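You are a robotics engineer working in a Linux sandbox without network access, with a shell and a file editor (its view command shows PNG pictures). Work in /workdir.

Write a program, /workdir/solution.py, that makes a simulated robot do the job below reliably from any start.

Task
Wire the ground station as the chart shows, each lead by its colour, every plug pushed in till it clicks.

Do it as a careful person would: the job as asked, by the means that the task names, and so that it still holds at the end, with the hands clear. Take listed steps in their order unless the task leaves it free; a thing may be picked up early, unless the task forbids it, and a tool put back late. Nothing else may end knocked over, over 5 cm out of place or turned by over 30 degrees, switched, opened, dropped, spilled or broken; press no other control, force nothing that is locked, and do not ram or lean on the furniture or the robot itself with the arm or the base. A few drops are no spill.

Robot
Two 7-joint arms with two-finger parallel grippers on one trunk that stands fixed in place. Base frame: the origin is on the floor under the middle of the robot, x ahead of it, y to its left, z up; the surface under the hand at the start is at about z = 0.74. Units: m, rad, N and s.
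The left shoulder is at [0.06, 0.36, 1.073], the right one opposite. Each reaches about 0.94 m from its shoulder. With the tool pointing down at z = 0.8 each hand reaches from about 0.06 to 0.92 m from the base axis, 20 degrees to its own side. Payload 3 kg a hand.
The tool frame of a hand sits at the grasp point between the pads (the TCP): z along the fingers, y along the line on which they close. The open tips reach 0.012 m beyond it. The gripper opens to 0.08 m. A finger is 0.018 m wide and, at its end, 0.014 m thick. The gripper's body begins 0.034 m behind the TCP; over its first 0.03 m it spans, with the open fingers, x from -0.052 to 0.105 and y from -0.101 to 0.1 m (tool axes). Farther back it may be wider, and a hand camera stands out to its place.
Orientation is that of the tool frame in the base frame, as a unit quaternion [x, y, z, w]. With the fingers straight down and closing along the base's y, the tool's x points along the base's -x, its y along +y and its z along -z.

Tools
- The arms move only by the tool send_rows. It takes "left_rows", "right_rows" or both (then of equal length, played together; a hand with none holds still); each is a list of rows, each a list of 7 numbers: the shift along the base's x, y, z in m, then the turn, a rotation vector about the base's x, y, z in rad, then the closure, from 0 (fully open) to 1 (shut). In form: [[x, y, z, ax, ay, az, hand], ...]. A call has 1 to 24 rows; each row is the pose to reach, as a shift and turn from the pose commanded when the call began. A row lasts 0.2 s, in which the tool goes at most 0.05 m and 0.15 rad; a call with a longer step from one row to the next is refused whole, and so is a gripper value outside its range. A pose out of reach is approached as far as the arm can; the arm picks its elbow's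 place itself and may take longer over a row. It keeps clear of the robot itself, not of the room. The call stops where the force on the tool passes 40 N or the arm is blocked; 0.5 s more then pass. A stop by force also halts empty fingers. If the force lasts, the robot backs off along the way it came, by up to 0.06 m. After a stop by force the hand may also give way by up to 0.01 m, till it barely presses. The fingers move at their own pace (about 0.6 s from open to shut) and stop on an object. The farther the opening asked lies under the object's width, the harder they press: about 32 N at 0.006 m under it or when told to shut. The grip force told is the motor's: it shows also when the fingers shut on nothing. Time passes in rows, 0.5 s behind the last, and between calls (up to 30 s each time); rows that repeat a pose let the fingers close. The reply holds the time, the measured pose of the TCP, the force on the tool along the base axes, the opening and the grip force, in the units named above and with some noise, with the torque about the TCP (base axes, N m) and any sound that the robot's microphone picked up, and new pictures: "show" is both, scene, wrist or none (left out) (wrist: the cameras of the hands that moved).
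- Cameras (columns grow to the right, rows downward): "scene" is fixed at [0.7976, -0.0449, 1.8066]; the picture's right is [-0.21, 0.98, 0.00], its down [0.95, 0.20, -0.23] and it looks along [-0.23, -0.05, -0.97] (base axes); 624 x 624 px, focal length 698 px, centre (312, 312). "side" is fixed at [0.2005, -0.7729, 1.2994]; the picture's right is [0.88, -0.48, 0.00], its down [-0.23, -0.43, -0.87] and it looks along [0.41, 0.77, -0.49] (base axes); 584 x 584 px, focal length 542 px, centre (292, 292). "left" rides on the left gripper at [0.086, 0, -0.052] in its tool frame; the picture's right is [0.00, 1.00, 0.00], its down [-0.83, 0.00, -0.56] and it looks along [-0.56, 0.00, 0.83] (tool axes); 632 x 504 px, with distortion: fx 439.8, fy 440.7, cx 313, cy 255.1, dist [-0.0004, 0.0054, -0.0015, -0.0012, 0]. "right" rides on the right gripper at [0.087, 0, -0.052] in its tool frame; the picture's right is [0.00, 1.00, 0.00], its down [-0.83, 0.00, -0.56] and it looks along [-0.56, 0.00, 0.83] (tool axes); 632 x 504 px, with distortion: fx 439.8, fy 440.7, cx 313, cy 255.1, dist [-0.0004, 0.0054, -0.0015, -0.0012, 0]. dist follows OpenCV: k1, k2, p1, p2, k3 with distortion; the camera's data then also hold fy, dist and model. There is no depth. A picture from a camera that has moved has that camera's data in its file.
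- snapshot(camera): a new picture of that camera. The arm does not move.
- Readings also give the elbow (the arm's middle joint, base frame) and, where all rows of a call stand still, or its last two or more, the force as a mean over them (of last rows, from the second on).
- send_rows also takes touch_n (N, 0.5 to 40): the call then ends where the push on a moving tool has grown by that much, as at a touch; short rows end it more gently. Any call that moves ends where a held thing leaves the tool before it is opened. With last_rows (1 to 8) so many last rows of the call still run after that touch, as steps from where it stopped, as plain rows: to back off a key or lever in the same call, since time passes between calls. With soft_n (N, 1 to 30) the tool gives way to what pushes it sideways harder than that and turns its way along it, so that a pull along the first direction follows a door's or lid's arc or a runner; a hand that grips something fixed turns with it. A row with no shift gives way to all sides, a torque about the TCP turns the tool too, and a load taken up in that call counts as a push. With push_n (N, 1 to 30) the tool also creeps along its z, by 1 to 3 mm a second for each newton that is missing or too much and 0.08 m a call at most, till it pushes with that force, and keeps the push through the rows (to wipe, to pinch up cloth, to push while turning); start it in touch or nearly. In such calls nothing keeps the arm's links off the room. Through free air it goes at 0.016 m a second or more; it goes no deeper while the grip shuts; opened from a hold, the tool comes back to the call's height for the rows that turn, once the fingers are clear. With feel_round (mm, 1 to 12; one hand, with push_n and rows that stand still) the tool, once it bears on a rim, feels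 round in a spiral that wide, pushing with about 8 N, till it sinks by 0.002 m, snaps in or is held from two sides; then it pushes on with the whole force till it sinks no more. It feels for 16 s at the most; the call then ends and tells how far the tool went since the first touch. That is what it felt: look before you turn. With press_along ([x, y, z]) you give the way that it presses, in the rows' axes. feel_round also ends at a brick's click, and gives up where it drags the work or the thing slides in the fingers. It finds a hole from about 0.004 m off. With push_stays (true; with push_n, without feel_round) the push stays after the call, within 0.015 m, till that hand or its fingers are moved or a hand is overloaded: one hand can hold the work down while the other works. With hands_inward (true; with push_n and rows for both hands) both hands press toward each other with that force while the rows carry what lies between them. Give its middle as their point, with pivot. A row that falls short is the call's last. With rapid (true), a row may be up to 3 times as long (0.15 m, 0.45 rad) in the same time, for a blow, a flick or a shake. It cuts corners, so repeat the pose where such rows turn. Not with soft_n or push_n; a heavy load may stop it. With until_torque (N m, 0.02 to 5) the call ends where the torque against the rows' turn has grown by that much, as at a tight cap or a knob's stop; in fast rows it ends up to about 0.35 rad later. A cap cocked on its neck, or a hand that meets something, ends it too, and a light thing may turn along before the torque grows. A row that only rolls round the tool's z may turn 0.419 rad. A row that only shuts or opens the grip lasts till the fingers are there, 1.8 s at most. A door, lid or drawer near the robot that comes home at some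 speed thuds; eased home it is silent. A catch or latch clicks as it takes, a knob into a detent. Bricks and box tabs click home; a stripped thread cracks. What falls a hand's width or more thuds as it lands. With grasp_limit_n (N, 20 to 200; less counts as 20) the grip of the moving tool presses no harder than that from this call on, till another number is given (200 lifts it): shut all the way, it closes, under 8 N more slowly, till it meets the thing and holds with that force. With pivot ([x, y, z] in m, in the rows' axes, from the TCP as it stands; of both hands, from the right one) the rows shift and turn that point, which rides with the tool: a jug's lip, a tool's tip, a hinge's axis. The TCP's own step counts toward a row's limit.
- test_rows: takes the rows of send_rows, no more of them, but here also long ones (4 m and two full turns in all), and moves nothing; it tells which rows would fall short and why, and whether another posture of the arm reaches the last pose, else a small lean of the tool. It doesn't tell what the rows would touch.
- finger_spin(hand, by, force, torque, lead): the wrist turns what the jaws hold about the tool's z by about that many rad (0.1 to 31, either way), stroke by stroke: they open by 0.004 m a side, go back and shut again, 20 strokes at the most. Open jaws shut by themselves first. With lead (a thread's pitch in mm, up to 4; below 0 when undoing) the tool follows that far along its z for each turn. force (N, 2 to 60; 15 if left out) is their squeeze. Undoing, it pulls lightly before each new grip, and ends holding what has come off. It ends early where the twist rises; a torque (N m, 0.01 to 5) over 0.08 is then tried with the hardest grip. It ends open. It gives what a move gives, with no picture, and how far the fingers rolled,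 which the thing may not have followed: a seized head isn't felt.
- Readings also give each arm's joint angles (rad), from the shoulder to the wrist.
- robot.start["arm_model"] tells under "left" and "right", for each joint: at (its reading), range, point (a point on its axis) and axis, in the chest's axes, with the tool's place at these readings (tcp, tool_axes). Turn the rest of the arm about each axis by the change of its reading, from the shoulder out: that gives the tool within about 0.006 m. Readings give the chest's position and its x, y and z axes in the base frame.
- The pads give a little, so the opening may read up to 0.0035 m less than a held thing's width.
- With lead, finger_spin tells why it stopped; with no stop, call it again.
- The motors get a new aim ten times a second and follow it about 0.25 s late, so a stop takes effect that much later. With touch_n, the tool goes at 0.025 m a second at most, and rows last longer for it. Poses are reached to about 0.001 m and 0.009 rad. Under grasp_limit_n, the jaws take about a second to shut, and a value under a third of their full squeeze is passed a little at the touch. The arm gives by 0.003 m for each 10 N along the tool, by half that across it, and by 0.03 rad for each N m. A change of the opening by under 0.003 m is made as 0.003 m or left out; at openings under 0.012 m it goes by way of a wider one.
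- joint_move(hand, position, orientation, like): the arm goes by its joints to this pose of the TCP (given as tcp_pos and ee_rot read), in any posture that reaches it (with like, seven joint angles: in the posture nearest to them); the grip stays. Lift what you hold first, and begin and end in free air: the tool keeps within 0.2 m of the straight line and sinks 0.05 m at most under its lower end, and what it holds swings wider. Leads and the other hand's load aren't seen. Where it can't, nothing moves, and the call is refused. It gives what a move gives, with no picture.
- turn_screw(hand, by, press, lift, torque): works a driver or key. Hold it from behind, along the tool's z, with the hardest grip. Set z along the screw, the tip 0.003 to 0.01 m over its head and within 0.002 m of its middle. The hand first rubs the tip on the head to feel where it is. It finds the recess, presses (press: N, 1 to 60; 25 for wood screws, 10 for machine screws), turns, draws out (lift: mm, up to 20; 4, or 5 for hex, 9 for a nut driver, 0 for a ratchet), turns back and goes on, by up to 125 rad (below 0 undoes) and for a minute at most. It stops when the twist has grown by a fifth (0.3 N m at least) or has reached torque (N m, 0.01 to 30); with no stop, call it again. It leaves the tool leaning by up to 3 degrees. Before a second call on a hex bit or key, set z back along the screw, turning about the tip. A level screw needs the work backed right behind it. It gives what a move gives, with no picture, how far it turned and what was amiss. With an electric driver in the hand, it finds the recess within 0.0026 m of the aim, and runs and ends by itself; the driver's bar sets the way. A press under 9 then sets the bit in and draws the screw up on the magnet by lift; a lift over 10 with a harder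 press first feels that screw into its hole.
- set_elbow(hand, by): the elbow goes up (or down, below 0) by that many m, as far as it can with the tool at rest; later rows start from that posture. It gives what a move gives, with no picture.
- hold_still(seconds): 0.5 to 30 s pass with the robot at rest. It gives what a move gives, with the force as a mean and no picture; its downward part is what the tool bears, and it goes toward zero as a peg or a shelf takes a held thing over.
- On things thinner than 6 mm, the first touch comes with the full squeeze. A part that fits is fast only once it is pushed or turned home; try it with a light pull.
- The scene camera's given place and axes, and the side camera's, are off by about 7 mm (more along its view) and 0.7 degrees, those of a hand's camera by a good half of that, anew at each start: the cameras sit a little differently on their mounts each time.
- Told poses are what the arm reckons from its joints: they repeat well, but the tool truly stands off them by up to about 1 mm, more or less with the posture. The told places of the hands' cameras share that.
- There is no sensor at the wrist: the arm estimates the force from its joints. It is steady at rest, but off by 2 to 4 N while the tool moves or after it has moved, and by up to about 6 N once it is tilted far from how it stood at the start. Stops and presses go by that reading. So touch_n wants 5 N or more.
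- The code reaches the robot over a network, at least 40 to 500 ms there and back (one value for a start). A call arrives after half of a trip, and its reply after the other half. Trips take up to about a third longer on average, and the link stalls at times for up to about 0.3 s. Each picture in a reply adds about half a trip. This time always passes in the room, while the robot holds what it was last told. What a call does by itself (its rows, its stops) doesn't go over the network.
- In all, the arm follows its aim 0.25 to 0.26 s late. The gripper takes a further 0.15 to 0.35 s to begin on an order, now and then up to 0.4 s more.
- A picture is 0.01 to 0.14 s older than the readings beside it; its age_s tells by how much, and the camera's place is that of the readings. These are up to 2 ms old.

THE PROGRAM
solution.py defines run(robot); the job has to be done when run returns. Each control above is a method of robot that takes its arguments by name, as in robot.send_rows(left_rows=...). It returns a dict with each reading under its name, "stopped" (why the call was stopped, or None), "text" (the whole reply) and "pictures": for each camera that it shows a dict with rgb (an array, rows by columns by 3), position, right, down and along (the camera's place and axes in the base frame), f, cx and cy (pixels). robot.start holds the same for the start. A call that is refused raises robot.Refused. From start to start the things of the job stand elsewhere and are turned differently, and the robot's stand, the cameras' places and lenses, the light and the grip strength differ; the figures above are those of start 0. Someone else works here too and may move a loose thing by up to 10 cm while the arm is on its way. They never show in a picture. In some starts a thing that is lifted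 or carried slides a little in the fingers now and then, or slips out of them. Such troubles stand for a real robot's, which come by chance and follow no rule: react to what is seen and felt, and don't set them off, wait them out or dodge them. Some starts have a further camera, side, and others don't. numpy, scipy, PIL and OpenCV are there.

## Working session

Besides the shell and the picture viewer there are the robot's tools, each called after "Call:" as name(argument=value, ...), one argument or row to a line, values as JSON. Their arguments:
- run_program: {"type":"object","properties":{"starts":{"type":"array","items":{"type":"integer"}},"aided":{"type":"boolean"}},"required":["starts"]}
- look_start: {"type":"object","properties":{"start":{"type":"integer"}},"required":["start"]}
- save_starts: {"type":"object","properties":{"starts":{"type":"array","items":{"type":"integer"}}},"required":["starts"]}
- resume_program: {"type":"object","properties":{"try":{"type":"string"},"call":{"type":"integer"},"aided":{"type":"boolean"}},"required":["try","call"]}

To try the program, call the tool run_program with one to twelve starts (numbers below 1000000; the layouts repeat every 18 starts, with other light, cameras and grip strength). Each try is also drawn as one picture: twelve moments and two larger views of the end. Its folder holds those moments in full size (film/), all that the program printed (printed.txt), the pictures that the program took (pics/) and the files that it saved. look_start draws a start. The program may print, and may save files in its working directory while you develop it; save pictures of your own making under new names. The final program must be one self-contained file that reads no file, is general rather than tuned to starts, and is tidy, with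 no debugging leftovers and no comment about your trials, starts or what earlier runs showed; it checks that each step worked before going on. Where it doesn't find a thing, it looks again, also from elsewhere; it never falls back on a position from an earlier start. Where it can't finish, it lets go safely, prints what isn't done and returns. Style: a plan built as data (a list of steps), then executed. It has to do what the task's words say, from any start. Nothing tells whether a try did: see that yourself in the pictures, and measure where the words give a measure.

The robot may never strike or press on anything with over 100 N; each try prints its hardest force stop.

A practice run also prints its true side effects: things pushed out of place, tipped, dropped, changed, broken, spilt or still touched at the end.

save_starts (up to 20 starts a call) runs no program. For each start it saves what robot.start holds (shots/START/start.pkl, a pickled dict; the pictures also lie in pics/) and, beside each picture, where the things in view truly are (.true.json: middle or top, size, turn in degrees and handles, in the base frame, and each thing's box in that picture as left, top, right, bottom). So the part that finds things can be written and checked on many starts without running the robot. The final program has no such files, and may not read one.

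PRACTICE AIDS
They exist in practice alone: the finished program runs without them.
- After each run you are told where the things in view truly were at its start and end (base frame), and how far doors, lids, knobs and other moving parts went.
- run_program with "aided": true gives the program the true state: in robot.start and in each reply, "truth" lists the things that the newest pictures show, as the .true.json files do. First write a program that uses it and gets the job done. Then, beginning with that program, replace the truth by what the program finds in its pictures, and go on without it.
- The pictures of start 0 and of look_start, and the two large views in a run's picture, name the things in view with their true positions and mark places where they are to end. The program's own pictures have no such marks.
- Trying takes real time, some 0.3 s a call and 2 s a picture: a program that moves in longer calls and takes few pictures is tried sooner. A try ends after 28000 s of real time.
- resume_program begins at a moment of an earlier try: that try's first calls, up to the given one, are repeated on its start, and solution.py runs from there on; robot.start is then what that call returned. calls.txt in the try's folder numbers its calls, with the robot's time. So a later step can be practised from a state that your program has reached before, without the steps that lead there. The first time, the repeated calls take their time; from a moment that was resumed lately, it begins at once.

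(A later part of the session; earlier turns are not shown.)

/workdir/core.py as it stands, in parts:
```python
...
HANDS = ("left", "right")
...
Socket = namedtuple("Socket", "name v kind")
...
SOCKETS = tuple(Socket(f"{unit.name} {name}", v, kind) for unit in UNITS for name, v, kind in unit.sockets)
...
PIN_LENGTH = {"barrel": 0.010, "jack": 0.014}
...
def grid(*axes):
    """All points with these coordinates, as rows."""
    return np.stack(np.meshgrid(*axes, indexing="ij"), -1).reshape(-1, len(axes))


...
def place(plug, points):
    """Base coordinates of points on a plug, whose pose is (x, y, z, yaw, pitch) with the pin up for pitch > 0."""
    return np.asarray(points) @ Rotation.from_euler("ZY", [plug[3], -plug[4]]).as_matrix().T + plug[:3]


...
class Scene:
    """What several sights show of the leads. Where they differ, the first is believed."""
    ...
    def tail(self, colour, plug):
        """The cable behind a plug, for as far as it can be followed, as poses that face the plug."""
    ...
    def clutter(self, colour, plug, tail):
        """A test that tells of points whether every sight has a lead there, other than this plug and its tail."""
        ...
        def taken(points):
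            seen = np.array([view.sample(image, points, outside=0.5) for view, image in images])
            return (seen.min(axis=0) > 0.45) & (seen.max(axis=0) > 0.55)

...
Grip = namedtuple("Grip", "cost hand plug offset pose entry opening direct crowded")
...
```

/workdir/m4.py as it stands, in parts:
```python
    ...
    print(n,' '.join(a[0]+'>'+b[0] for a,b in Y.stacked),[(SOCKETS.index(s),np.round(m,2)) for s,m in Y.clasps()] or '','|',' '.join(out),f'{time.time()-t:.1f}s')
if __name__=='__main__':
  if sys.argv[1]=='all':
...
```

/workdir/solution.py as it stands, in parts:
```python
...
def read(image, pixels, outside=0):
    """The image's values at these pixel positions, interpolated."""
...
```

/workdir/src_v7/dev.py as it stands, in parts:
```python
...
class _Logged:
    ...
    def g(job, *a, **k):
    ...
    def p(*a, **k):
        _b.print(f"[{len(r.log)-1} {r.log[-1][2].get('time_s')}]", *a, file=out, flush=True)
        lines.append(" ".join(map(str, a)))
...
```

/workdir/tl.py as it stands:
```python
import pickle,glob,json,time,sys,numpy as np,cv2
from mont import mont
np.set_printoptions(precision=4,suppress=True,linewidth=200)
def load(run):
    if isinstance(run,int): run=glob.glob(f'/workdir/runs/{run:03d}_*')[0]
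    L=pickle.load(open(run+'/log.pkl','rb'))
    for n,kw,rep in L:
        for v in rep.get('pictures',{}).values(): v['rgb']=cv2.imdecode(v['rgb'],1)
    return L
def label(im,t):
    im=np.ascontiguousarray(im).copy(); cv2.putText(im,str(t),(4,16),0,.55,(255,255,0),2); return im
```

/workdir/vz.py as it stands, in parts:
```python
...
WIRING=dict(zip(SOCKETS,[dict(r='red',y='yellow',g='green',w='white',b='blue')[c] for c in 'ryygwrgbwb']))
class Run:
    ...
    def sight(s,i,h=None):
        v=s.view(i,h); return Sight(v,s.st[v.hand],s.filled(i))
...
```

```bash
cd /workdir && cat src/h_order.py src/dev.py build.sh
```

```text
# ---------------------------------------------------------------- the order of the work

# Where a plug may be laid down, as (u, v, yaw).
PARKING = grid(np.arange(-0.26, -0.09, 0.02), np.arange(-0.47, 0.48, 0.013), [0.0])


def mates(wiring):
    """For each socket, the one that takes the other end of the same lead."""
    return {socket: other for socket, other in itertools.permutations(wiring, 2) if wiring[socket] == wiring[other]}


def loop(socket, other):
    """Where the cable from one socket to another comes to lie, as (u, v)."""
    span, t = other.v - socket.v, np.linspace(0, 1, 80)
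    depth = np.sqrt(max(0.58 - 3.2 * span ** 2, 0))
    return np.column_stack([-0.04 - depth * t * (1 - t), socket.v + span * t * t * (3 - 2 * t)])


def covering(spots, cable):
    """How likely a loop, which may swing to either side, is to come down on or around these spots."""
    us, vs = cable[np.argsort(cable[:, 1])].T
    inside = spots[:, 0] > np.interp(spots[:, 1], vs, us, np.inf, np.inf)
    gaps = distance_matrix(spots[:, :2] * [1, 0.33], cable * [1, 0.33]).min(axis=1)
    return np.maximum(inside, np.interp(gaps, [0.01, 0.036], [1, 0]) ** 2)


def cramping(spots):
    """A cost for plugs at these spots lying too near the station for the hand to be turned to them."""
    u, _, yaw = spots.T
    return np.interp(u + 0.104 * np.sin(np.clip(np.abs(yaw) - deg(12), 0, np.pi / 2)), [-0.048, -0.032], [0, 4])


def burial(spots, cable):
    """A cost for the plug at the beginning of a loop, and its half of the loop, being in the way at these spots."""
    half = cable[:len(cable) // 2]
    nearness = np.exp(-(np.linalg.norm(spots[:, None, :2] - half, axis=2) / 0.025) ** 2)
    beside = np.interp(np.abs(spots[:, 1] - cable[0, 1]), [0.045, 0.065], [1, 0])
    return ((nearness * np.interp(half[:, 0], [-0.17, -0.07], [1.5, 2.5])).max(axis=1)
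            + beside * np.interp(spots[:, 0], [-0.075, -0.05], [0, 2.5]))


def dragged(spots, socket):
    """Where plugs at these spots are drawn to, and how they turn, when their other end goes into a socket."""
    anchor = np.array([-0.12, socket.v])
    way = spots[:, :2] - anchor
    length = np.linalg.norm(way, axis=1)
    return np.column_stack([anchor + way * (0.38 / np.maximum(length, 0.38))[:, None],
                            np.maximum(np.abs(spots[:, 2]), np.interp(length, [0.28, 0.38], [0, deg(70)]))])


def twisting(lead):
    """A cost for a plug lying only this far on its own side of the plug at the other end."""
    return np.clip(3 - 55 * lead, 0, 7)


def closeness(goal):
    """A cost for each parking spot's distance from a goal."""
    return 20 * np.linalg.norm(PARKING[:, :2] - goal, axis=1)


class Layout:
    """How the leads lie, and what it would cost to bring each loose plug to its socket.

    A plug that is carried over a cable which lies on its own lead hooks the two together, and they pull
    at each other the more, the farther apart they belong. So leads go from the top down, and a plug that
    would be buried or fenced in by an earlier lead is laid aside first.

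    A plug's costs are arrays over its places: first where it lies, then each parking spot.
    """

    def __init__(self, scene, plugs, wiring):
        self.wiring, self.mate = wiring, mates(wiring)
        self.spots = {socket: np.array([*scene.station.to_local(plug[:3])[:2], wrap(plug[3] - scene.station.yaw)])
                      for socket, plug in plugs.items()}
        self.loose = {wiring[socket] for socket in plugs}
        self.courses = {colour: course for colour in COLOURS if len(course := scene.course(colour))}
        self.stacked = {(upper, lower): places for upper, lower in itertools.permutations(self.courses, 2)
                        if lower in self.loose and (places := scene.crossings(upper, lower))}
        self.hindrance, self.parking, self.tied = map(functools.cache, (self.hindrance, self.parking, self.tied))

    def under(self, socket, upper):
        """Whether the lead of that colour lies on a socket's lead."""
        return (upper, self.wiring[socket]) in self.stacked

    def tied(self, socket, upper):
        """Whether a plug is best not moved at all while the lead of that colour lies on its own."""
        return self.under(socket, upper) and (
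            any(self.apart(socket, end) for end in SOCKETS if self.wiring[end] == upper)
            or any(np.linalg.norm(place - self.spots[socket][:2]) < 0.15
                   for place in self.stacked[upper, self.wiring[socket]]))

    def places(self, socket):
        return np.vstack([self.spots[socket], PARKING])

    def in_the_way(self, colour, starts, ends):
        """Whether a lead lies on the straight ways between these points."""
        ways = starts + np.linspace(0.1, 1, 40)[:, None, None] * (ends - starts)
        return cKDTree(self.courses[colour]).query(ways)[0].min(axis=0) < 0.007

    def apart(self, socket, other):
        """Whether two sockets' leads belong side by side, with neither reaching across the other."""
        spans = np.sort([[end.v, self.mate[end].v] for end in (socket, other)])
        return spans[:, 0].max() > spans[:, 1].min()

    def hooking(self, socket, end):
        """A cost for a socket's lead being hooked to the cable that comes out of another socket."""
        low, high = sorted([socket.v, self.mate[socket].v])
        return 0.8 + 25 * max(low - end.v, end.v - high, 0) + 4 * self.apart(socket, end)

    def hindrance(self, socket, end):
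        """What the cable for the socket `end` adds to the cost of wiring a socket.

        The first is for while it lies loose, the second for once it is in, and the third for once it is in
        and the socket's plug has been dragged along by its other end.
        """
        colour, upper, cable = self.wiring[socket], self.wiring[end], loop(end, self.mate[end])
        places, lying, tangle = self.places(socket), 0.0, 0.0
        vs = places[:, 1]
        if self.under(socket, upper):
            hooked = self.in_the_way(upper, places[:, :2], np.array([-0.06, socket.v])) | self.apart(socket, end)
            lying = 0.4 + hooked * (1 + min(self.hooking(socket, leg) for leg in (end, self.mate[end])) / 2)
        if upper != colour:
            # A bight slides out from under a loop, so only the line between a lead's two plugs counts.
            line = np.linspace(places[0], (places[0] + self.spots.get(self.mate[socket], places[0])) / 2, 8)
            under = np.append(covering(line, cable).max(), covering(PARKING, cable))
            tangle = under * (0.2 + self.hooking(socket, end) * ((vs - end.v) * (socket.v - end.v) < 0))
        if end in self.spots and self.apart(socket, end):
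            beyond = vs - self.spots[end][1]
            tangle[1:] += 2 * ((beyond * (vs - end.v) < 0) | (beyond * beyond[0] < 0))[1:]
        return lying, tangle + burial(places, cable), tangle + burial(dragged(places, self.mate[socket]), cable)

    def hardship(self, socket, filled):
        """The cost of wiring a socket when these are filled."""
        places, drawn = self.places(socket), self.mate[socket] in filled
        return (cramping(dragged(places, self.mate[socket]) if drawn else places)
                + sum(self.hindrance(socket, end)[(end in filled) * (1 + drawn)] for end in SOCKETS))

    def parking(self, socket, gone=frozenset()):
        """The cost of bringing a socket's plug to each parking spot, once the leads of some colours are gone."""
        colour, spot = self.wiring[socket], self.spots[socket][:2]
        cost = 5 * np.linalg.norm(PARKING[:, :2] - spot, axis=1) + 25 * np.maximum(-0.22 - PARKING[:, 0], 0)
        for other, course in self.courses.items():
            if other not in (colour, *gone):
                cost += 2.5 * np.exp(-(cKDTree(course).query(PARKING[:, :2])[0] / 0.025) ** 2)
                crossing = self.in_the_way(other, spot, PARKING[:, :2])
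                if self.under(socket, other):
                    cost += 4 * crossing + (other in self.loose) * (4 if self.tied(socket, other) else 0.5)
                elif other in self.loose and (colour, other) not in self.stacked:
                    cost += 2 * crossing
        return cost

    def handing_over(self, socket, filled):
        """The cost of each parking spot for a plug that is to be taken anew there and wired next."""
        other = self.mate[socket]
        lead = (PARKING[:, 1] - self.spots[other][1]) * np.sign(socket.v - other.v) if other in self.spots else 1.0
        return self.parking(socket) + self.hardship(socket, filled)[1:] + twisting(lead)

    def order(self, filled, moving):
        """The leads in the best order, each as its empty sockets in order and the spots to lay its plugs aside at.

        `moving` gives for each socket a further cost of laying its plug aside at each parking spot.
        """
        def move(socket, earlier):
            gone = frozenset(self.wiring[end] for end in earlier)
            return np.append(0, moving[socket] + self.parking(socket, gone)
                             + sum(self.hindrance(socket, end)[1][0] for end in (*filled, *earlier)))

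        @functools.cache
        def effort(sockets, done, earlier):
            found = [socket for socket in sockets if socket in self.spots]
            costs = [move(socket, earlier) + self.hardship(socket, done.union(sockets[:sockets.index(socket)]))
                     for socket in found]
            table = costs[0] if found else np.zeros(1)
            if len(found) == 2:
                side, (first, second) = np.sign(found[0].v - found[1].v), (self.places(end)[:, 1] for end in found)
                table = (table[:, None] + twisting(side * (first[:, None] - second))
                         + costs[1] + twisting(side * (found[0].v - second)))
            chosen = zip(found, np.unravel_index(table.argmin(), table.shape))
            return (table.min() + 0.2 * (len(sockets) - len(found)) * (len(SOCKETS) - len(done)),
                    {socket: tuple(PARKING[index - 1, :2]) for socket, index in chosen if index})

        @functools.cache
        def best(wired):
            done = frozenset((*filled, *wired))
            empty = [socket for socket in SOCKETS if socket not in done]
            begun = [(socket,) for socket in empty if self.mate[socket] in done]
            choices = []
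            for sockets in begun or [(socket, self.mate[socket]) for socket in empty]:
                cost, goals = effort(sockets, done, frozenset(wired[:self.release(sockets, wired)]))
                later, rest = best((*wired, *sorted(sockets)))
                choices.append((cost + later, ((sockets, goals), *rest)))
            return min(choices, key=lambda choice: choice[0], default=(0.0, ()))

        return best(())[1]

    def release(self, sockets, wired):
        """How many of these sockets, filled in this order, it takes till a lead's plugs are free to be moved."""
        return max((count for count, end in enumerate(wired, 1) for socket in sockets
                    if socket in self.spots and self.tied(socket, self.wiring[end])), default=0)

    def stages(self, filled, moving):
        """The same order, each lead with the other leads that have to be laid aside by then, plug by plug."""
        stages = []
        for sockets, goals in self.order(filled, moving):
            free = self.release(sockets, [ends[0] for ends, _ in stages])
            stages.append((sockets, []))
            due = next((moves for ends, moves in stages[free:] for socket, end in itertools.product(goals, ends)
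                        if self.hindrance(socket, end)[1][0] > 0.3), stages[-1][1])
            # The plug that moves away from the other goes first.
            due.append(sorted(goals.items(), key=lambda move: ((self.spots[move[0]][1] - move[1][1])
                                                               * (move[0].v - self.mate[move[0]].v))))
        return stages

    def clasps(self):
        """Plugs that unhook two leads which belong apart, each with the place between the other's plugs to lay it."""
        for (upper, lower), places in self.stacked.items():
            own, others = ([end for end in self.spots if self.wiring[end] == colour] for colour in (upper, lower))
            # Of the two, the one that lies on top nearest to the plugs can be lifted off the other.
            foremost = max(u for u, _ in places) > max(u for u, _ in self.stacked.get((lower, upper), [(np.inf, 0)]))
            if foremost and own and len(others) == 2 and self.apart(own[0], others[0]):
                middle = np.mean([self.spots[end][:2] for end in others], axis=0)
                yield min(own, key=lambda end: np.linalg.norm(self.spots[end][:2] - middle)), tuple(middle)



import sys, pickle as _pickle, time as _time, builtins as _b, traceback as _tb
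_real_run = run
class _Logged:
    def __init__(s, robot):
        s._r = robot; s.start = robot.start; s.Refused = robot.Refused
        s.log = [("start", {}, s.pack(robot.start))]
    def pack(s, rep):
        rep = dict(rep)
        if "pictures" in rep:
            rep["pictures"] = {c: {**v, "rgb": cv2.imencode(".png", np.asarray(v["rgb"]))[1]} for c, v in rep["pictures"].items()}
        return rep
    def __getattr__(s, name):
        f = getattr(s._r, name)
        def call(**kw):
            rep = f(**kw)
            s.log.append((name, kw, s.pack(rep)))
            if rep.get("stopped") or rep.get("heard"):
                print("   <", str(rep.get("stopped"))[:150], rep.get("heard"))
            for h in HANDS:
                if np.linalg.norm(rep.get(h + "_force", 0)) > 26: print("   F", h, rep[h + "_force"])
            return rep
        return call
_events = []
def _fmt(job, x):
    st = job.station.get("left")
    if isinstance(x, Socket): return f"#{SOCKETS.index(x)}{job.wiring.get(x, '')}"
    if isinstance(x, Grip): return f"G({x.cost:.1f} {x.hand} {_fmt(job, x.pose)} off{x.offset*1000:.0f} {'D' if x.direct else 'shift'}{' crowded' if x.crowded else ''}{' side' if np.linalg.norm((x.entry - x.pose)[:2]) > 0.01 else ''})"
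    if isinstance(x, dict): return " ".join(_fmt(job, k) + _fmt(job, v) for k, v in x.items())
    if isinstance(x, np.ndarray) and x.shape == (5,):
        l = st.to_local(x[:3]) * 1000
        return f"[{l[0]:.1f} {l[1]:.1f} {l[2]:.1f} {np.degrees(x[3]):.0f}° {np.degrees(x[4]):.1f}°]"
    if isinstance(x, (tuple, list, set, frozenset)): return "(" + " ".join(filter(None, (_fmt(job, y) for y in x))) + ")"
    if isinstance(x, Scene) or callable(x) or isinstance(x, np.ndarray): return ""
    if isinstance(x, float): return f"{x:.4f}"
    return str(x)
def _wrap(name, r):
    f = getattr(Job, name)
    def g(job, *a, **k):
        c0 = len(r.log)
        if name in ("wire", "lay_aside", "press"): print(name.upper().replace("LAY_ASIDE", "DRAW_BACK"), *[np.round(x, 2) for x in a[1:]], _fmt(job, a[0]))
        out = f(job, *a, **k)
        if name == "survey": out_, out = out, dict(job.plugs)
        if name not in ("wire", "lay_aside", "press"): print(" ", name, "->", _fmt(job, out))
        plain = lambda xs: [tuple(x) if isinstance(x, (Grip, Socket)) else {SOCKETS.index(k): v for k, v in x.items()} if isinstance(x, dict) else [SOCKETS.index(k) for k in x] if isinstance(x, (set, frozenset, list)) and all(isinstance(k, Socket) for k in x) else x for x in xs if not (isinstance(x, Scene) or callable(x))]
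        _events.append((name, c0, len(r.log), plain(a), plain(out if type(out) is tuple else [out]),
                        {h: (job.arms.mount[h], job.station[h].origin, job.station[h].yaw) for h in job.station}, [SOCKETS.index(s) for s in job.filled]))
        return out_ if name == "survey" else out
    setattr(Job, name, g)
def run(robot):
    r = _Logged(robot)
    out = open("trace.txt", "w")
    lines = []
    def p(*a, **k):
        _b.print(f"[{len(r.log)-1} {r.log[-1][2].get('time_s')}]", *a, file=out, flush=True)
        lines.append(" ".join(map(str, a)))
    globals()["print"] = p
    np.set_printoptions(precision=4, suppress=True, linewidth=200)
    for name in _TRACED:
        if hasattr(Job, name): _wrap(name, r)
    t = _time.time()
    try:
        _real_run(r)
    except BaseException:
        p(_tb.format_exc()); raise
    finally:
        _pickle.dump(r.log, open("log.pkl", "wb")); _pickle.dump(_events, open("events.pkl", "wb"))
        _b.print(f"real {_time.time()-t:.0f}s cpu {_time.process_time():.0f}s;", lines[-1][:200] if lines else "", "| robot", r.log[-1][2].get("time_s"))
_TRACED = "wire lay_aside press survey choose_grip look_closely take free_spot shift carry measure_held put_back push_home inspect".split()
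_fit = fit_raised_plug
def fit_raised_plug(view, colour, guess, spread):
    p, s = _fit(view, colour, guess, spread)
    if spread is HELD: print("    held", ((p - guess) * [1e3, 1e3, 1e3, 57, 57]).round(1), round(s, 3))
    if spread is SEATED:
        f = sys._getframe(1).f_locals
        print("INSPECT", SOCKETS.index(f["socket"]), f["socket"] in f["self"].filled, round(s, 3), ((p - guess) * [1e3, 1e3, 1e3, 57, 57]).round(1))
    return p, s
_plan = make_plan
def make_plan(job, failures):
    plan = _plan(job, failures)
    print("PLAN", " ".join(a[0] + ">" + b[0] for a, b in job.layout.stacked), "|", " ".join(s.action[0].replace("w", "").replace("l", "d") + (_fmt(job, s.arguments[0])[1:3] if s.arguments else "") for s in plan if s != LOOK and s.action != "press"))
    return plan
#!/bin/bash
# usage: build.sh [dev|final] [main file]
cd /workdir
cat src/[a-y]_*.py ${2:-src/z_main.py} > core.py
if [ "$1" = final ]; then cp core.py solution.py; else cat core.py src/dev.py > solution.py; fi
python3 -c "import ast;ast.parse(open('/workdir/solution.py').read())"
```

```bash
cd /workdir && cat > m7.py <<'EOF'
from vz import *
import sys
from multiprocessing import Pool
def one(d):
    R=Run(d); out=[]; E=R.E
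    for k,e in enumerate(E):
        if e[0]!='push_home': continue
        sock=Socket(*e[3][0]); g=Grip(*e[3][1])
        lc=[x for x in E[:k] if x[0]=='look_closely'][-1]; sv=[x for x in E[:k] if x[0]=='survey'][-1]
        sights=[R.sight(lc[2]-1,g.hand)]+[R.sight(j,h) for j in range(sv[1],sv[2]) if len(R.L[j][2].get('pictures',{}))==2 for h in HANDS]
        sc=Scene(sights,R.st[g.hand]); c=WIRING[sock]; tail=sc.tail(c,g.plug); taken=sc.clutter(c,g.plug,tail)
        pts=place(g.plug,grid(np.linspace(0.014,0.014+PIN_LENGTH[sock.kind],8),[0],[0.003,0.007,0.011,0.015])).reshape(8,4,3)
        t=taken(pts)
        body=place(g.plug,grid(np.linspace(-0.02,0.014,12),[0],[0.008,0.012,0.016])).reshape(12,3,3)
        tb=taken(body)
        if t.any() or tb.any() or e[2]-e[1]>6: out.append(f"{d.split('/')[-1]} {lc[2]-1} #{SOCKETS.index(sock)}{c} pin {t.sum(axis=0)} body {tb.sum(axis=0)} crowded {g.crowded} calls {e[2]-e[1]} ok {e[4]}")
    return out
if __name__=='__main__':
    ds=sorted(glob.glob('/workdir/runs/01[5678]_start*'))
    with Pool(4) as p:
        for o in p.imap(one,ds):
            for l in o: print(l,flush=True)
EOF
nproc; OMP_NUM_THREADS=1 timeout 560 python3 m7.py
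```

```text
2
015_start91 110 #5red pin [0 0 0 0] body [0 0 0] crowded False calls 8 ok [True]
015_start92 173 #7blue pin [4 2 0 0] body [0 0 0] crowded False calls 5 ok [True]
015_start92 232 #0red pin [5 3 0 0] body [1 0 0] crowded False calls 5 ok [True]
015_start93 97 #7blue pin [4 3 0 0] body [1 0 0] crowded False calls 5 ok [True]
015_start93 196 #0red pin [5 4 0 0] body [1 1 0] crowded False calls 8 ok [True]
015_start94 139 #7blue pin [5 1 0 0] body [0 0 0] crowded False calls 5 ok [True]
015_start94 170 #6green pin [2 2 0 0] body [0 0 0] crowded False calls 5 ok [True]
015_start94 218 #5red pin [3 1 0 0] body [0 0 0] crowded False calls 5 ok [True]
015_start94 232 #0red pin [3 1 0 0] body [0 0 0] crowded False calls 5 ok [True]
015_start95 46 #1yellow pin [1 1 0 0] body [0 0 0] crowded False calls 5 ok [True]
015_start95 177 #6green pin [2 0 0 0] body [0 0 0] crowded False calls 5 ok [True]
015_start95 216 #5red pin [0 2 0 0] body [1 0 0] crowded False calls 5 ok [True]
015_start95 230 #0red pin [3 1 0 0] body [0 0 0] crowded False calls 5 ok [True]
015_start97 146 #6green pin [4 2 0 0] body [0 0 0] crowded True calls 4 ok [True]
015_start97 187 #0red pin [5 4 1 0] body [1 0 0] crowded False calls 5 ok [True]
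015_start98 101 #7blue pin [4 2 0 0] body [0 0 0] crowded False calls 5 ok [True]
015_start98 155 #3green pin [1 0 0 0] body [0 0 0] crowded False calls 5 ok [True]
015_start98 169 #6green pin [4 2 0 0] body [0 0 0] crowded False calls 5 ok [True]
015_start98 211 #0red pin [4 2 0 0] body [0 0 0] crowded False calls 5 ok [True]
015_start99 107 #7blue pin [1 0 0 0] body [0 0 0] crowded True calls 4 ok [True]
015_start99 134 #1yellow pin [1 1 0 0] body [0 0 0] crowded False calls 5 ok [True]
015_start99 216 #0red pin [6 3 0 0] body [1 0 0] crowded False calls 5 ok [True]
016_start100 171 #6green pin [3 2 0 0] body [1 0 0] crowded False calls 5 ok [True]
016_start100 186 #5red pin [3 1 0 0] body [0 0 0] crowded False calls 5 ok [True]
016_start100 200 #0red pin [5 3 0 0] body [1 0 0] crowded False calls 5 ok [True]
016_start102 182 #6green pin [4 4 2 1] body [0 0 0] crowded False calls 5 ok [True]
016_start102 235 #0red pin [5 4 0 0] body [1 0 0] crowded False calls 5 ok [True]
016_start103 163 #6green pin [3 2 0 0] body [1 0 0] crowded False calls 5 ok [True]
016_start103 190 #5red pin [4 2 0 0] body [1 0 0] crowded False calls 5 ok [True]
016_start103 204 #0red pin [4 4 0 0] body [1 1 0] crowded False calls 5 ok [True]
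016_start104 61 #7blue pin [4 2 0 0] body [0 0 0] crowded False calls 5 ok [True]
016_start104 142 #3green pin [4 0 0 0] body [0 0 0] crowded False calls 5 ok [True]
016_start104 158 #6green pin [0 2 0 0] body [1 1 0] crowded False calls 5 ok [True]
016_start104 173 #5red pin [3 1 0 0] body [0 0 0] crowded True calls 4 ok [True]
016_start104 186 #0red pin [5 3 0 0] body [1 0 0] crowded False calls 5 ok [True]
016_start106 74 #7blue pin [5 1 0 0] body [0 0 0] crowded False calls 5 ok [True]
016_start106 200 #0red pin [4 3 0 0] body [1 1 0] crowded False calls 5 ok [True]
016_start107 182 #3green pin [4 0 0 0] body [0 0 0] crowded False calls 5 ok [True]
016_start107 212 #5red pin [5 4 1 0] body [1 0 0] crowded False calls 5 ok [True]
016_start107 226 #0red pin [4 2 0 0] body [0 0 0] crowded False calls 5 ok [True]
016_start113 226 #5red pin [4 3 0 0] body [1 1 0] crowded False calls 5 ok [True]
016_start113 240 #0red pin [4 3 0 0] body [1 1 0] crowded False calls 5 ok [True]
016_start90 99 #0red pin [5 2 0 0] body [1 0 0] crowded False calls 5 ok [True]
016_start90 113 #1yellow pin [0 0 0 0] body [1 0 0] crowded True calls 4 ok [True]
016_start90 140 #4white pin [0 0 0 0] body [3 4 4] crowded True calls 4 ok [True]
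016_start90 167 #3green pin [4 1 0 0] body [0 0 0] crowded False calls 5 ok [True]
017_start101 241 #0red pin [4 4 1 0] body [1 1 0] crowded False calls 5 ok [True]
017_start105 244 #5red pin [5 4 1 0] body [1 0 0] crowded False calls 5 ok [True]
017_start105 258 #0red pin [5 3 0 0] body [0 0 0] crowded False calls 5 ok [True]
017_start109 148 #0red pin [0 1 0 0] body [0 0 0] crowded False calls 5 ok [True]
017_start109 230 #6green pin [2 0 0 0] body [0 0 0] crowded False calls 8 ok [True]
017_start112 210 #6green pin [3 2 0 0] body [0 0 0] crowded False calls 5 ok [True]
017_start116 101 #7blue pin [4 1 0 0] body [0 0 0] crowded False calls 5 ok [True]
017_start116 222 #0red pin [4 2 0 0] body [0 0 0] crowded False calls 8 ok [True]
017_start96 123 #7blue pin [5 3 0 0] body [0 0 0] crowded False calls 5 ok [True]
017_start96 239 #6green pin [2 3 0 0] body [1 0 0] crowded False calls 5 ok [True]
017_start96 268 #0red pin [5 3 0 0] body [1 1 0] crowded False calls 5 ok [True]
017_start96 356 #4white pin [0 0 0 0] body [0 0 0] crowded False calls 9 ok [False]
018_start110 174 #7blue pin [4 3 0 0] body [1 0 0] crowded False calls 5 ok [True]
018_start110 234 #0red pin [4 4 0 0] body [2 1 0] crowded False calls 5 ok [True]
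018_start114 64 #7blue pin [2 1 0 0] body [0 0 0] crowded False calls 5 ok [True]
018_start114 147 #8white pin [0 0 0 0] body [0 0 1] crowded True calls 9 ok [False]
018_start114 267 #0red pin [4 3 0 0] body [1 0 0] crowded False calls 5 ok [True]
018_start119 191 #5red pin [4 3 0 0] body [1 0 0] crowded False calls 5 ok [True]
018_start119 205 #0red pin [5 4 1 0] body [1 0 0] crowded False calls 5 ok [True]
018_start123 164 #6green pin [3 3 0 0] body [1 1 0] crowded False calls 5 ok [True]
018_start123 208 #5red pin [5 4 0 0] body [1 0 0] crowded False calls 5 ok [True]
018_start123 222 #0red pin [6 3 0 0] body [0 0 0] crowded False calls 5 ok [True]
018_start127 181 #6green pin [2 0 0 0] body [0 0 0] crowded False calls 5 ok [True]
018_start131 195 #6green pin [3 3 0 0] body [1 1 0] crowded False calls 5 ok [True]
018_start131 233 #5red pin [5 3 1 0] body [1 0 0] crowded False calls 5 ok [True]
018_start131 247 #0red pin [4 2 0 0] body [0 0 0] crowded False calls 5 ok [True]
```

```bash
cd /workdir && cat src/b_view.py src/c_station.py src/d_chart.py
```

```text
# ---------------------------------------------------------------- pictures

class View:
    """A hand camera's picture. `mount` is the camera's error: a turn and a shift in its own axes."""

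    def __init__(self, reply, hand, mount):
        picture = reply["pictures"][hand]
        self.hand = hand
        self.rgb = np.asarray(picture["rgb"])[..., :3]
        self.focal = np.array([picture["f"], picture.get("fy", picture["f"])])
        self.centre = np.array([picture["cx"], picture["cy"]]) - 0.5
        self.dist = np.asarray(picture.get("dist", np.zeros(5)), float)
        told = np.column_stack([picture[name] for name in ("right", "down", "along")])
        self.told_axes = Rotation.from_matrix(told).as_matrix()
        self.told_position = np.asarray(picture["position"], float)
        self.tcp = np.asarray(reply[f"{hand}_tcp_pos"], float)
        self.tool = Rotation.from_quat(reply[f"{hand}_ee_rot"]).as_matrix()
        self.opening = reply[f"{hand}_width"]
        self.set_mount(mount)

    def set_mount(self, mount):
        self.axes = self.told_axes @ Rotation.from_rotvec(mount[:3]).as_matrix()
        self.position = self.told_position + self.told_axes @ mount[3:]

    def from_tool(self, points):
        return np.asarray(points) @ self.tool.T + self.tcp

    def project(self, points):
        local = (np.asarray(points) - self.position) @ self.axes
        x, y = np.moveaxis(np.clip(local[..., :2] / np.maximum(local[..., 2:], 1e-3), -3, 3), -1, 0)
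        k1, k2, p1, p2, k3 = self.dist
        r2 = np.minimum(x * x + y * y, 1.5)
        gain = 1 + r2 * (k1 + r2 * (k2 + r2 * k3))
        return np.stack([x * gain + 2 * p1 * x * y + p2 * (r2 + 2 * x * x),
                         y * gain + 2 * p2 * x * y + p1 * (r2 + 2 * y * y)], -1) * self.focal + self.centre

    def rays(self, pixels):
        flat = (np.asarray(pixels) - self.centre) / self.focal
        return np.concatenate([flat, np.ones_like(flat[..., :1])], -1) @ self.axes.T

    def on_level(self, pixels, z):
        """Where the rays through these pixels come down to the height z."""
        rays = self.rays(pixels)
        return self.position + rays * (z - self.position[2]) / np.minimum(rays[..., 2:], -0.02)

    def sample(self, image, points, outside=0):
        return read(image, self.project(points), outside)

    def cover(self, solids, margin=0):
        """The pixels that these convex solids, given by points on their surfaces, would take up."""
        mask = np.zeros(self.rgb.shape[:2], np.uint8)
        for points in solids:
            rays = points - self.position
            ahead = points[rays @ self.axes[:, 2] > 0.35 * np.linalg.norm(rays, axis=1)]
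            if len(ahead):
                cv2.fillConvexPoly(mask, cv2.convexHull(np.round(self.project(ahead)).astype(np.int32)), 1)
        return cv2.dilate(mask, np.ones((2 * margin + 1,) * 2, np.uint8)) > 0

    def fingers(self, margin=4):
        """The pixels that the fingers hide."""
        half = self.opening / 2
        solids = []
        for side in (1, -1):
            tip = grid([-0.009, 0.009], side * (half + np.array([0.0, 0.0135])), [-0.0065, 0.011])
            neck = grid([-0.0095, 0.0095], side * (half + np.array([0.0075, 0.018])), [-0.005])
            root = grid([-0.011, 0.012], side * (half + np.array([0.020, 0.037])), [-0.026])
            solids += [self.from_tool(tip), self.from_tool(np.vstack([neck, root]))]
        return self.cover(solids, margin)

    def station(self, frame):
        """The pixels that the station hides."""
        return self.cover([frame.to_base(box_skin(*box, 0.015)) for box in STATION_BOXES], margin=1)

    def balanced(self):
        """The picture, smoothed and with its greys made neutral, in the range 0 to 1."""
        image = cv2.GaussianBlur(self.rgb.astype(np.float32) / 255, (0, 0), 0.7)
        pixels = image[::4, ::4].reshape(-1, 3)
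        pale = pixels[np.ptp(pixels, axis=1) < 0.35 * pixels.max(axis=1)]
        grey = np.median(pale / (pale.mean(axis=1, keepdims=True) + 1e-6), axis=0) if len(pale) else 1.0
        return (image / grey).astype(np.float32)


def read(image, pixels, outside=0):
    """The image's values at these pixel positions, interpolated."""
    pixels = np.asarray(pixels, np.float32)
    count = pixels.size // 2
    padded = np.resize(pixels, (-(-count // 512), 512, 2))
    values = cv2.remap(np.asarray(image, np.float32), padded, None, cv2.INTER_LINEAR,
                       borderMode=cv2.BORDER_CONSTANT, borderValue=(outside,) * 4)
    return values.reshape(-1, *image.shape[2:])[:count].reshape(pixels.shape[:-1] + image.shape[2:])


def hue_mask(hsv, hue, span, saturation):
    return (np.abs((hsv[..., 0] - hue + 180) % 360 - 180) < span) & (hsv[..., 1] > saturation)


def paint_masks(view):
    """The pixels that have the colours of the blue and the orange unit."""
    hsv = cv2.cvtColor(view.balanced(), cv2.COLOR_RGB2HSV)
    return {"blue": hue_mask(hsv, 220, 22, 0.35), "orange": hue_mask(hsv, 22, 11, 0.55)}


def peak_offset(before, at, after):
    """Where the parabola through three evenly spaced values peaks, from the middle one."""
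    return 0.5 * (before - after) / np.minimum(before - 2 * at + after, -1e-9)


# ---------------------------------------------------------------- station and calibration

def unit_points(unit):
    """Points on a unit's top and front, and points just beside it, in station coordinates."""
    across = np.linspace(unit.right + 0.004, unit.left - 0.004, 12)
    deep = np.linspace(0.004, UNIT_DEPTH - 0.004, 7)
    inside = np.vstack([grid(deep, across, [UNIT_HEIGHT]), grid([0.0], across, [0.024, 0.032, 0.052])])
    outside = np.vstack([grid([UNIT_DEPTH + 0.005], across, [UNIT_HEIGHT]),
                         grid([0.0], across, [BOARD_HEIGHT - 0.007]),
                         grid(deep, [unit.right - 0.007, unit.left + 0.007], [UNIT_HEIGHT])])
    return inside, outside


def find_station(views):
    """The station's frame to within about a centimetre, from its coloured units, or None."""
    painted = [unit for unit in UNITS if unit.colour != "dark"]
    masks = [paint_masks(view) for view in views]
    evidence = []
    for view, mask in zip(views, masks):
        hidden = view.fingers(margin=25)
        for unit in painted:
            image = cv2.GaussianBlur(np.where(hidden, 0, 2.0 * mask[unit.colour] - 1).astype(np.float32), (0, 0), 2)
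            evidence.append((view, image, *unit_points(unit)))

    def score(guess):
        frame = Frame(np.array([guess[0], guess[1], TABLE_Z]), guess[2])
        return sum(view.sample(image, frame.to_base(inside)).mean()
                   - 0.5 * view.sample(image, frame.to_base(outside)).mean()
                   - 0.5 * np.abs(view.sample(image, frame.to_base(outside))).mean()
                   for view, image, inside, outside in evidence)

    guesses = []
    for view, mask in zip(views, masks):
        for unit in painted:
            _, _, stats, centres = cv2.connectedComponentsWithStats(mask[unit.colour].astype(np.uint8))
            for centre in centres[1:][stats[1:, cv2.CC_STAT_AREA] > 1500]:
                spot = view.on_level(centre, TABLE_Z + UNIT_HEIGHT)
                for yaw in deg([-30, -15, 0, 15, 30]):
                    origin = Frame(spot, yaw).to_base([-0.025, -(unit.left + unit.right) / 2, 0])
                    guesses.append(np.array([origin[0], origin[1], yaw]))
    if not guesses:
        return None
    moves = np.vstack([np.zeros(3), np.diag([1, 1, 3.0]), -np.diag([1, 1, 3.0])])
    climbed = []
    for guess in sorted(guesses, key=score)[-4:]:
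        for step in (0.02, 0.01, 0.005, 0.0025):
            for _ in range(12):
                better = max(guess + step * moves, key=score)
                if np.array_equal(better, guess):
                    break
                guess = better
        climbed.append(guess)
    best = max(climbed, key=score)
    return Frame(np.array([best[0], best[1], TABLE_Z]), best[2]) if score(best) > 0.8 else None


def ring_template(kind, offsets):
    """A socket's look, as weights over these offsets from its middle, and the colour mix it shows in."""
    radius = np.hypot(*np.meshgrid(offsets, offsets))
    if kind == "jack":
        shape = np.clip(0.5 + np.minimum(radius - 0.0029, 0.0075 - radius) / 0.0008, 0, 1)
        return shape, radius < 0.0100, np.array([0.5, 0.5, -1.0])
    return np.exp(-0.5 * ((radius - 0.0037) / 0.0006) ** 2), radius < 0.0066, np.array([0.2, 0.4, 0.4])


def spot_socket(view, station, socket, reach):
    """The pixel at which an empty socket shows, within `reach` of where it is expected, or None."""
    step, half = 0.0003, 34
    count = half + int(reach / step)
    offsets = np.arange(-count, count + 1) * step
    face = station.to_base(grid([0.0], socket.v + offsets, SOCKET_HEIGHT + offsets)).reshape(len(offsets), -1, 3)
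    shape, support, mix = ring_template(socket.kind, np.arange(-half, half + 1) * step)
    patch = view.sample(view.rgb @ mix, face)
    match = np.nan_to_num(cv2.matchTemplate(patch, shape.astype(np.float32), cv2.TM_CCOEFF_NORMED,
                                            mask=support.astype(np.float32)), nan=0, posinf=0, neginf=0)
    i, j = np.unravel_index(match.argmax(), match.shape)
    if match[i, j] < 0.75 or min(i, j) == 0 or max(i, j) == len(match) - 1:
        return None
    if view.sample(view.fingers(margin=6), face[i:i + 2 * half, j:j + 2 * half], outside=1).any():
        return None
    return view.project(station.to_base([
        0.0, socket.v + offsets[i + half] + step * peak_offset(*match[i - 1:i + 2, j]),
        SOCKET_HEIGHT + offsets[j + half] + step * peak_offset(*match[i, j - 1:j + 2])]))


# The two straight borders between a finger's black pad and its white back, in tool axes
# and outward from the pad's face.
PAD_BORDERS = np.array([[[0.0088, 0.0092, -0.0035], [0.0088, 0.0092, 0.0085]],
                        [[0.0075, 0.0078, -0.0058], [-0.0065, 0.0078, -0.0058]]])


def pad_borders(view):
    """The ends of the fingers' four borders in the picture, as they are expected."""
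    ends = [(PAD_BORDERS + [0, view.opening / 2, 0]) * [1, side, 1] for side in (1, -1)]
    return view.project(view.from_tool(np.concatenate(ends)))


def outward_normals(ends):
    along = ends[:, 1] - ends[:, 0]
    normals = np.column_stack([along[:, 1], -along[:, 0]]) / np.linalg.norm(along, axis=1)[:, None]
    return normals * (np.sign(normals[:, 0]) * [1, 1, -1, -1])[:, None]


def spot_pad_borders(view):
    """Points on the fingers' four borders as the picture shows them, NaN where it doesn't; None if too few do."""
    image = np.log(cv2.GaussianBlur(view.rgb.mean(axis=2).astype(np.float32), (0, 0), 0.8) + 20)
    ends = pad_borders(view)
    normals = outward_normals(ends)[:, None]
    points = ends[:, :1] + np.linspace(0, 1, 12)[:, None] * (ends[:, 1:] - ends[:, :1])
    shifts = grid(*[np.arange(-60, 61, 1.5)] * 2)[:, None, None]
    for finger in (slice(0, 2), slice(2, 4)):
        moved = points[finger] + shifts
        rise = read(image, moved + 2.5 * normals[finger], np.nan) - read(image, moved - 2.5 * normals[finger], np.nan)
        points[finger] += shifts[np.nansum(np.minimum(rise, 0.9), axis=(1, 2)).argmax()]
    steps = np.arange(-5, 5.1, 0.5)
    profile = np.exp(read(image, points[:, :, None] + steps[:, None] * normals[:, :, None], np.nan))
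    rise = profile[..., 2:] - profile[..., :-2]
    weight = np.maximum(rise - 0.4 * rise.max(axis=2, keepdims=True), 1e-6)
    points += ((weight @ steps[1:-1]) / weight.sum(axis=2))[..., None] * normals
    clear = profile[..., -1] > 1.35 * profile[..., 0]
    return np.where(clear[..., None], points, np.nan) if clear[::2].sum(axis=1).min() >= 9 else None


def border_misses(view, points):
    ends = pad_borders(view)
    return np.nan_to_num(((points - ends[:, :1]) * outward_normals(ends)[:, None]).sum(axis=2).ravel())


def calibrate(views, station):
    """Fit one camera's mount, and the station as that arm reckons it, to its pictures of sockets and fingers."""
    borders = [(view, points) for view in views if (points := spot_pad_borders(view)) is not None]
    centres = np.array([[0.0, socket.v, SOCKET_HEIGHT] for socket in SOCKETS])
    prior = np.array([0, 0, 0, 0, 0, 0, *station.origin, station.yaw])
    spread = np.array([0.008, 0.008, 0.008, 0.005, 0.005, 0.005, 0.02, 0.02, 0.0008, 0.03])

    def apply(change):
        values = prior + spread * change
        for view in views:
            view.set_mount(values[:6])
        return values[:6], Frame(values[6:9], values[9])

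    def misses(change, sightings):
        _, frame = apply(change)
        return np.concatenate([change] + [0.7 * border_misses(view, points) for view, points in borders]
                              + [1.2 * (view.project(frame.to_base(centres[i])) - pixel)
                                 for view, i, pixel in sightings])

    change, sightings = np.zeros(len(prior)), []
    for reach in (0.016, 0.004, 0.002, None):
        change = least_squares(misses, change, loss="soft_l1", args=(sightings,)).x
        mount, frame = apply(change)
        if reach:
            sightings = [(view, i, pixel) for view in views for i, socket in enumerate(SOCKETS)
                         if (pixel := spot_socket(view, frame, socket, reach)) is not None]
    good = [i for view, i, pixel in sightings
            if np.linalg.norm(view.project(frame.to_base(centres[i])) - pixel) < 3]
    return (mount, frame) if len(good) >= 10 and len(set(good)) >= 5 and len(borders) >= 2 else None


# ---------------------------------------------------------------- chart

def chart_blocks(view, station, hsv):
    """The chart's unit blocks that show whole, each as its colour and its corners (lower two first, left first)."""
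    paper = cv2.dilate(hsv[..., 2], np.ones((61, 61), np.uint8))
    ink = (hsv[..., 2] < 0.74 * paper) | (hsv[..., 1] > 0.35)
    _, labels, stats, _ = cv2.connectedComponentsWithStats((~ink).astype(np.uint8), connectivity=4)
    ink |= (stats[:, cv2.CC_STAT_AREA] < 350)[labels]
    hidden = view.fingers() | view.station(station)
    hidden[[0, -1]] = hidden[:, [0, -1]] = True
    solid = cv2.morphologyEx((ink & ~hidden).astype(np.uint8), cv2.MORPH_OPEN, np.ones((15, 15), np.uint8))
    near_hidden = cv2.dilate(hidden.astype(np.uint8), np.ones((5, 5), np.uint8))
    for contour in cv2.findContours(solid, cv2.RETR_EXTERNAL, cv2.CHAIN_APPROX_NONE)[0]:
        if not 1500 < cv2.contourArea(contour) < 25000 or read(near_hidden, contour[:, 0]).any():
            continue
        box = cv2.boxPoints(cv2.minAreaRect(contour))
        # The hand cameras' pictures stand on their heads: columns grow to the left, rows upward.
        corners = box[(box @ np.array([[1, -1], [-1, -1], [1, 1], [-1, 1]]).T).argmax(axis=0)]
        weights = grid(*[np.linspace(0.05, 0.95, 12)] * 2)
        hue, saturation, _ = np.median(read(hsv, np.round(block_points(corners, weights))), axis=0)
        yield "dark" if saturation < 0.4 else "blue" if 190 < hue < 250 else "orange", corners


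def block_points(corners, places):
    """Pixels for places given as shares of a block's width and height, from its lower left corner."""
    x, y = places[..., :1], places[..., 1:]
    return (corners[0] * (1 - x) + corners[1] * x) * (1 - y) + (corners[2] * (1 - x) + corners[3] * x) * y


def wires_below(image, corners, count):
    """The colours of `count` evenly spaced wires that leave a block at its foot, or None."""
    colours = []
    for port in range(count):
        places = grid((port + np.linspace(0.05, 0.95, 46)) / count, np.linspace(-0.24, -0.10, 6)).reshape(46, 6, 2)
        strip = read(image, block_points(corners, places)).mean(axis=1)
        hsv = cv2.cvtColor(strip[None], cv2.COLOR_RGB2HSV)[0]
        shade = strip.mean(axis=1) / np.median(strip.mean(axis=1))
        marked = np.flatnonzero((shade < 0.88) | (hsv[:, 1] > 0.35))
        if len(marked) < 2 or marked[0] < 8 or marked[-1] > 37 or marked[-1] - marked[0] < 4:
            return None
        counts = {colour: hue_mask(hsv, hue, span + 8, 0.35).sum() for colour, (hue, span) in HUES.items()}
        colour = max(counts, key=counts.get)
        if counts[colour] < 3:
            colour = "white"
            if shade[marked[0]:marked[-1]].max() < 0.9:
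                return None
        colours.append(colour)
    return tuple(colours)


def read_chart(views, station):
    """The lead colour that the chart gives each socket, or None if it can't be read in full."""
    readings = {unit: [] for unit in UNITS}
    for view in views:
        image = view.balanced()
        for colour, corners in chart_blocks(view, station, cv2.cvtColor(image, cv2.COLOR_RGB2HSV)):
            for unit in UNITS:
                if unit.colour == colour and (wires := wires_below(image, corners, len(unit.sockets))):
                    readings[unit].append(wires)
    if not all(readings.values()):
        return None
    colours = [colour for found in readings.values() for colour in max(found, key=found.count)]
    wiring = dict(zip(SOCKETS, colours))
    kinds = [[socket.kind for socket in SOCKETS if wiring[socket] == colour] for colour in set(colours)]
    return wiring if all(len(pair) == 2 and pair[0] == pair[1] for pair in kinds) else None
```

```bash
cd /workdir && cat > lint.py <<'EOF'
import ast,sys,re,collections
src=open(sys.argv[1]).read(); t=ast.parse(src)
print('lines',src.count('\n'),'long',[i+1 for i,l in enumerate(src.split('\n')) if len(l)>120],'trailing',[i+1 for i,l in enumerate(src.split('\n')) if l!=l.rstrip()])
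loads=collections.Counter()
for n in ast.walk(t):
    if isinstance(n,ast.Name) and isinstance(n.ctx,ast.Load): loads[n.id]+=1
    if isinstance(n,ast.Attribute) and isinstance(n.ctx,ast.Load): loads[n.attr]+=1
    if isinstance(n,ast.Constant) and isinstance(n.value,str): loads[n.value]+=1
for n in ast.walk(t):
    if isinstance(n,(ast.FunctionDef,ast.ClassDef)) and not loads[n.name] and not n.name.startswith('__'): print('unused def',n.name)
    if isinstance(n,(ast.Import,ast.ImportFrom)):
        for a in n.names:
            if not loads[(a.asname or a.name)]: print('unused import',a.name)
    if isinstance(n,ast.Name) and isinstance(n.ctx,ast.Store) and not loads[n.id] and n.id!='_': print('unused name',n.id,n.lineno)
    if isinstance(n,ast.Attribute) and isinstance(n.ctx,ast.Store) and not loads[n.attr]: print('unused attr',n.attr,n.lineno)
    if isinstance(n,ast.FunctionDef):
        used={m.id for m in ast.walk(n) if isinstance(m,ast.Name) and isinstance(m.ctx,ast.Load)}
        for a in n.args.args:
            if a.arg not in used and a.arg!='self': print('unused arg',n.name,a.arg)
        for m in ast.walk(n):
            if isinstance(m,ast.Name) and isinstance(m.ctx,ast.Store) and m.id not in used and m.id!='_': print('unused local',n.name,m.id)
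print([l for l in src.split('\n') if re.search(r'\b(open|pickle|truth|print)\(',l)])
print('triple blank',[m.start() for m in re.finditer(r'\n\n\n\n',src)])
EOF
./build.sh final && python3 lint.py solution.py
```

```text
lines 1713 long [] trailing []
['        print(f"Step {step.action} failed: {trouble}")', '            print(f"{state}: {\', \'.join(socket.name for socket in SOCKETS if socket in sockets)}")', '        print("All plugs are in.")']
triple blank [21665]
```

```bash
cd /workdir && cat > m8.py <<'EOF'
from vz import *
worst=[]
for d in sorted(glob.glob('/workdir/runs/01[2-8]_start*')):
    try: L=pickle.load(open(d+'/log.pkl','rb'))
    except Exception as e: continue
    m=(0,0,0); step=(0,0); nj=0
    for i,(n,kw,r) in enumerate(L):
        nj+=n=='joint_move'
        for h in HANDS:
            if h+'_ee_rot' in r:
                roll=abs(np.arcsin(Rotation.from_quat(r[h+'_ee_rot']).as_matrix()[2,1]))
                if roll>m[0]: m=(roll,i,h)
            if h+'_rows' in kw:
                a=np.vstack([np.zeros(7),kw[h+'_rows']]); Rr=Rotation.from_rotvec(a[:,3:6])
                s=(Rr[1:]*Rr[:-1].inv()).magnitude().max()
                if s>step[0]: step=(s,i)
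    worst.append((round(m[0],3),d.split('/')[-1],m[1:],round(step[0],3),nj))
for w in sorted(worst)[::-1][:12]: print(w)
print(max(w[3] for w in worst), sum(w[4] for w in worst), len(worst))
EOF
python3 m8.py
```

```text
(np.float64(0.048), '012_start59', (329, 'right'), np.float64(0.109), 0)
(np.float64(0.022), '013_start77', (141, 'right'), np.float64(0.11), 1)
(np.float64(0.022), '013_start73', (176, 'right'), np.float64(0.109), 0)
(np.float64(0.022), '012_start61', (213, 'right'), np.float64(0.109), 0)
(np.float64(0.022), '012_start57', (160, 'right'), np.float64(0.109), 0)
(np.float64(0.022), '012_start56', (146, 'right'), np.float64(0.109), 3)
(np.float64(0.022), '012_start55', (229, 'right'), np.float64(0.109), 0)
(np.float64(0.02), '016_start103', (199, 'left'), np.float64(0.109), 0)
(np.float64(0.02), '015_start97', (195, 'left'), np.float64(0.109), 0)
(np.float64(0.02), '015_start91', (122, 'left'), np.float64(0.109), 0)
(np.float64(0.018), '018_start127', (55, 'right'), np.float64(0.109), 0)
(np.float64(0.018), '017_start109', (240, 'right'), np.float64(0.109), 0)
0.11 30 45
```

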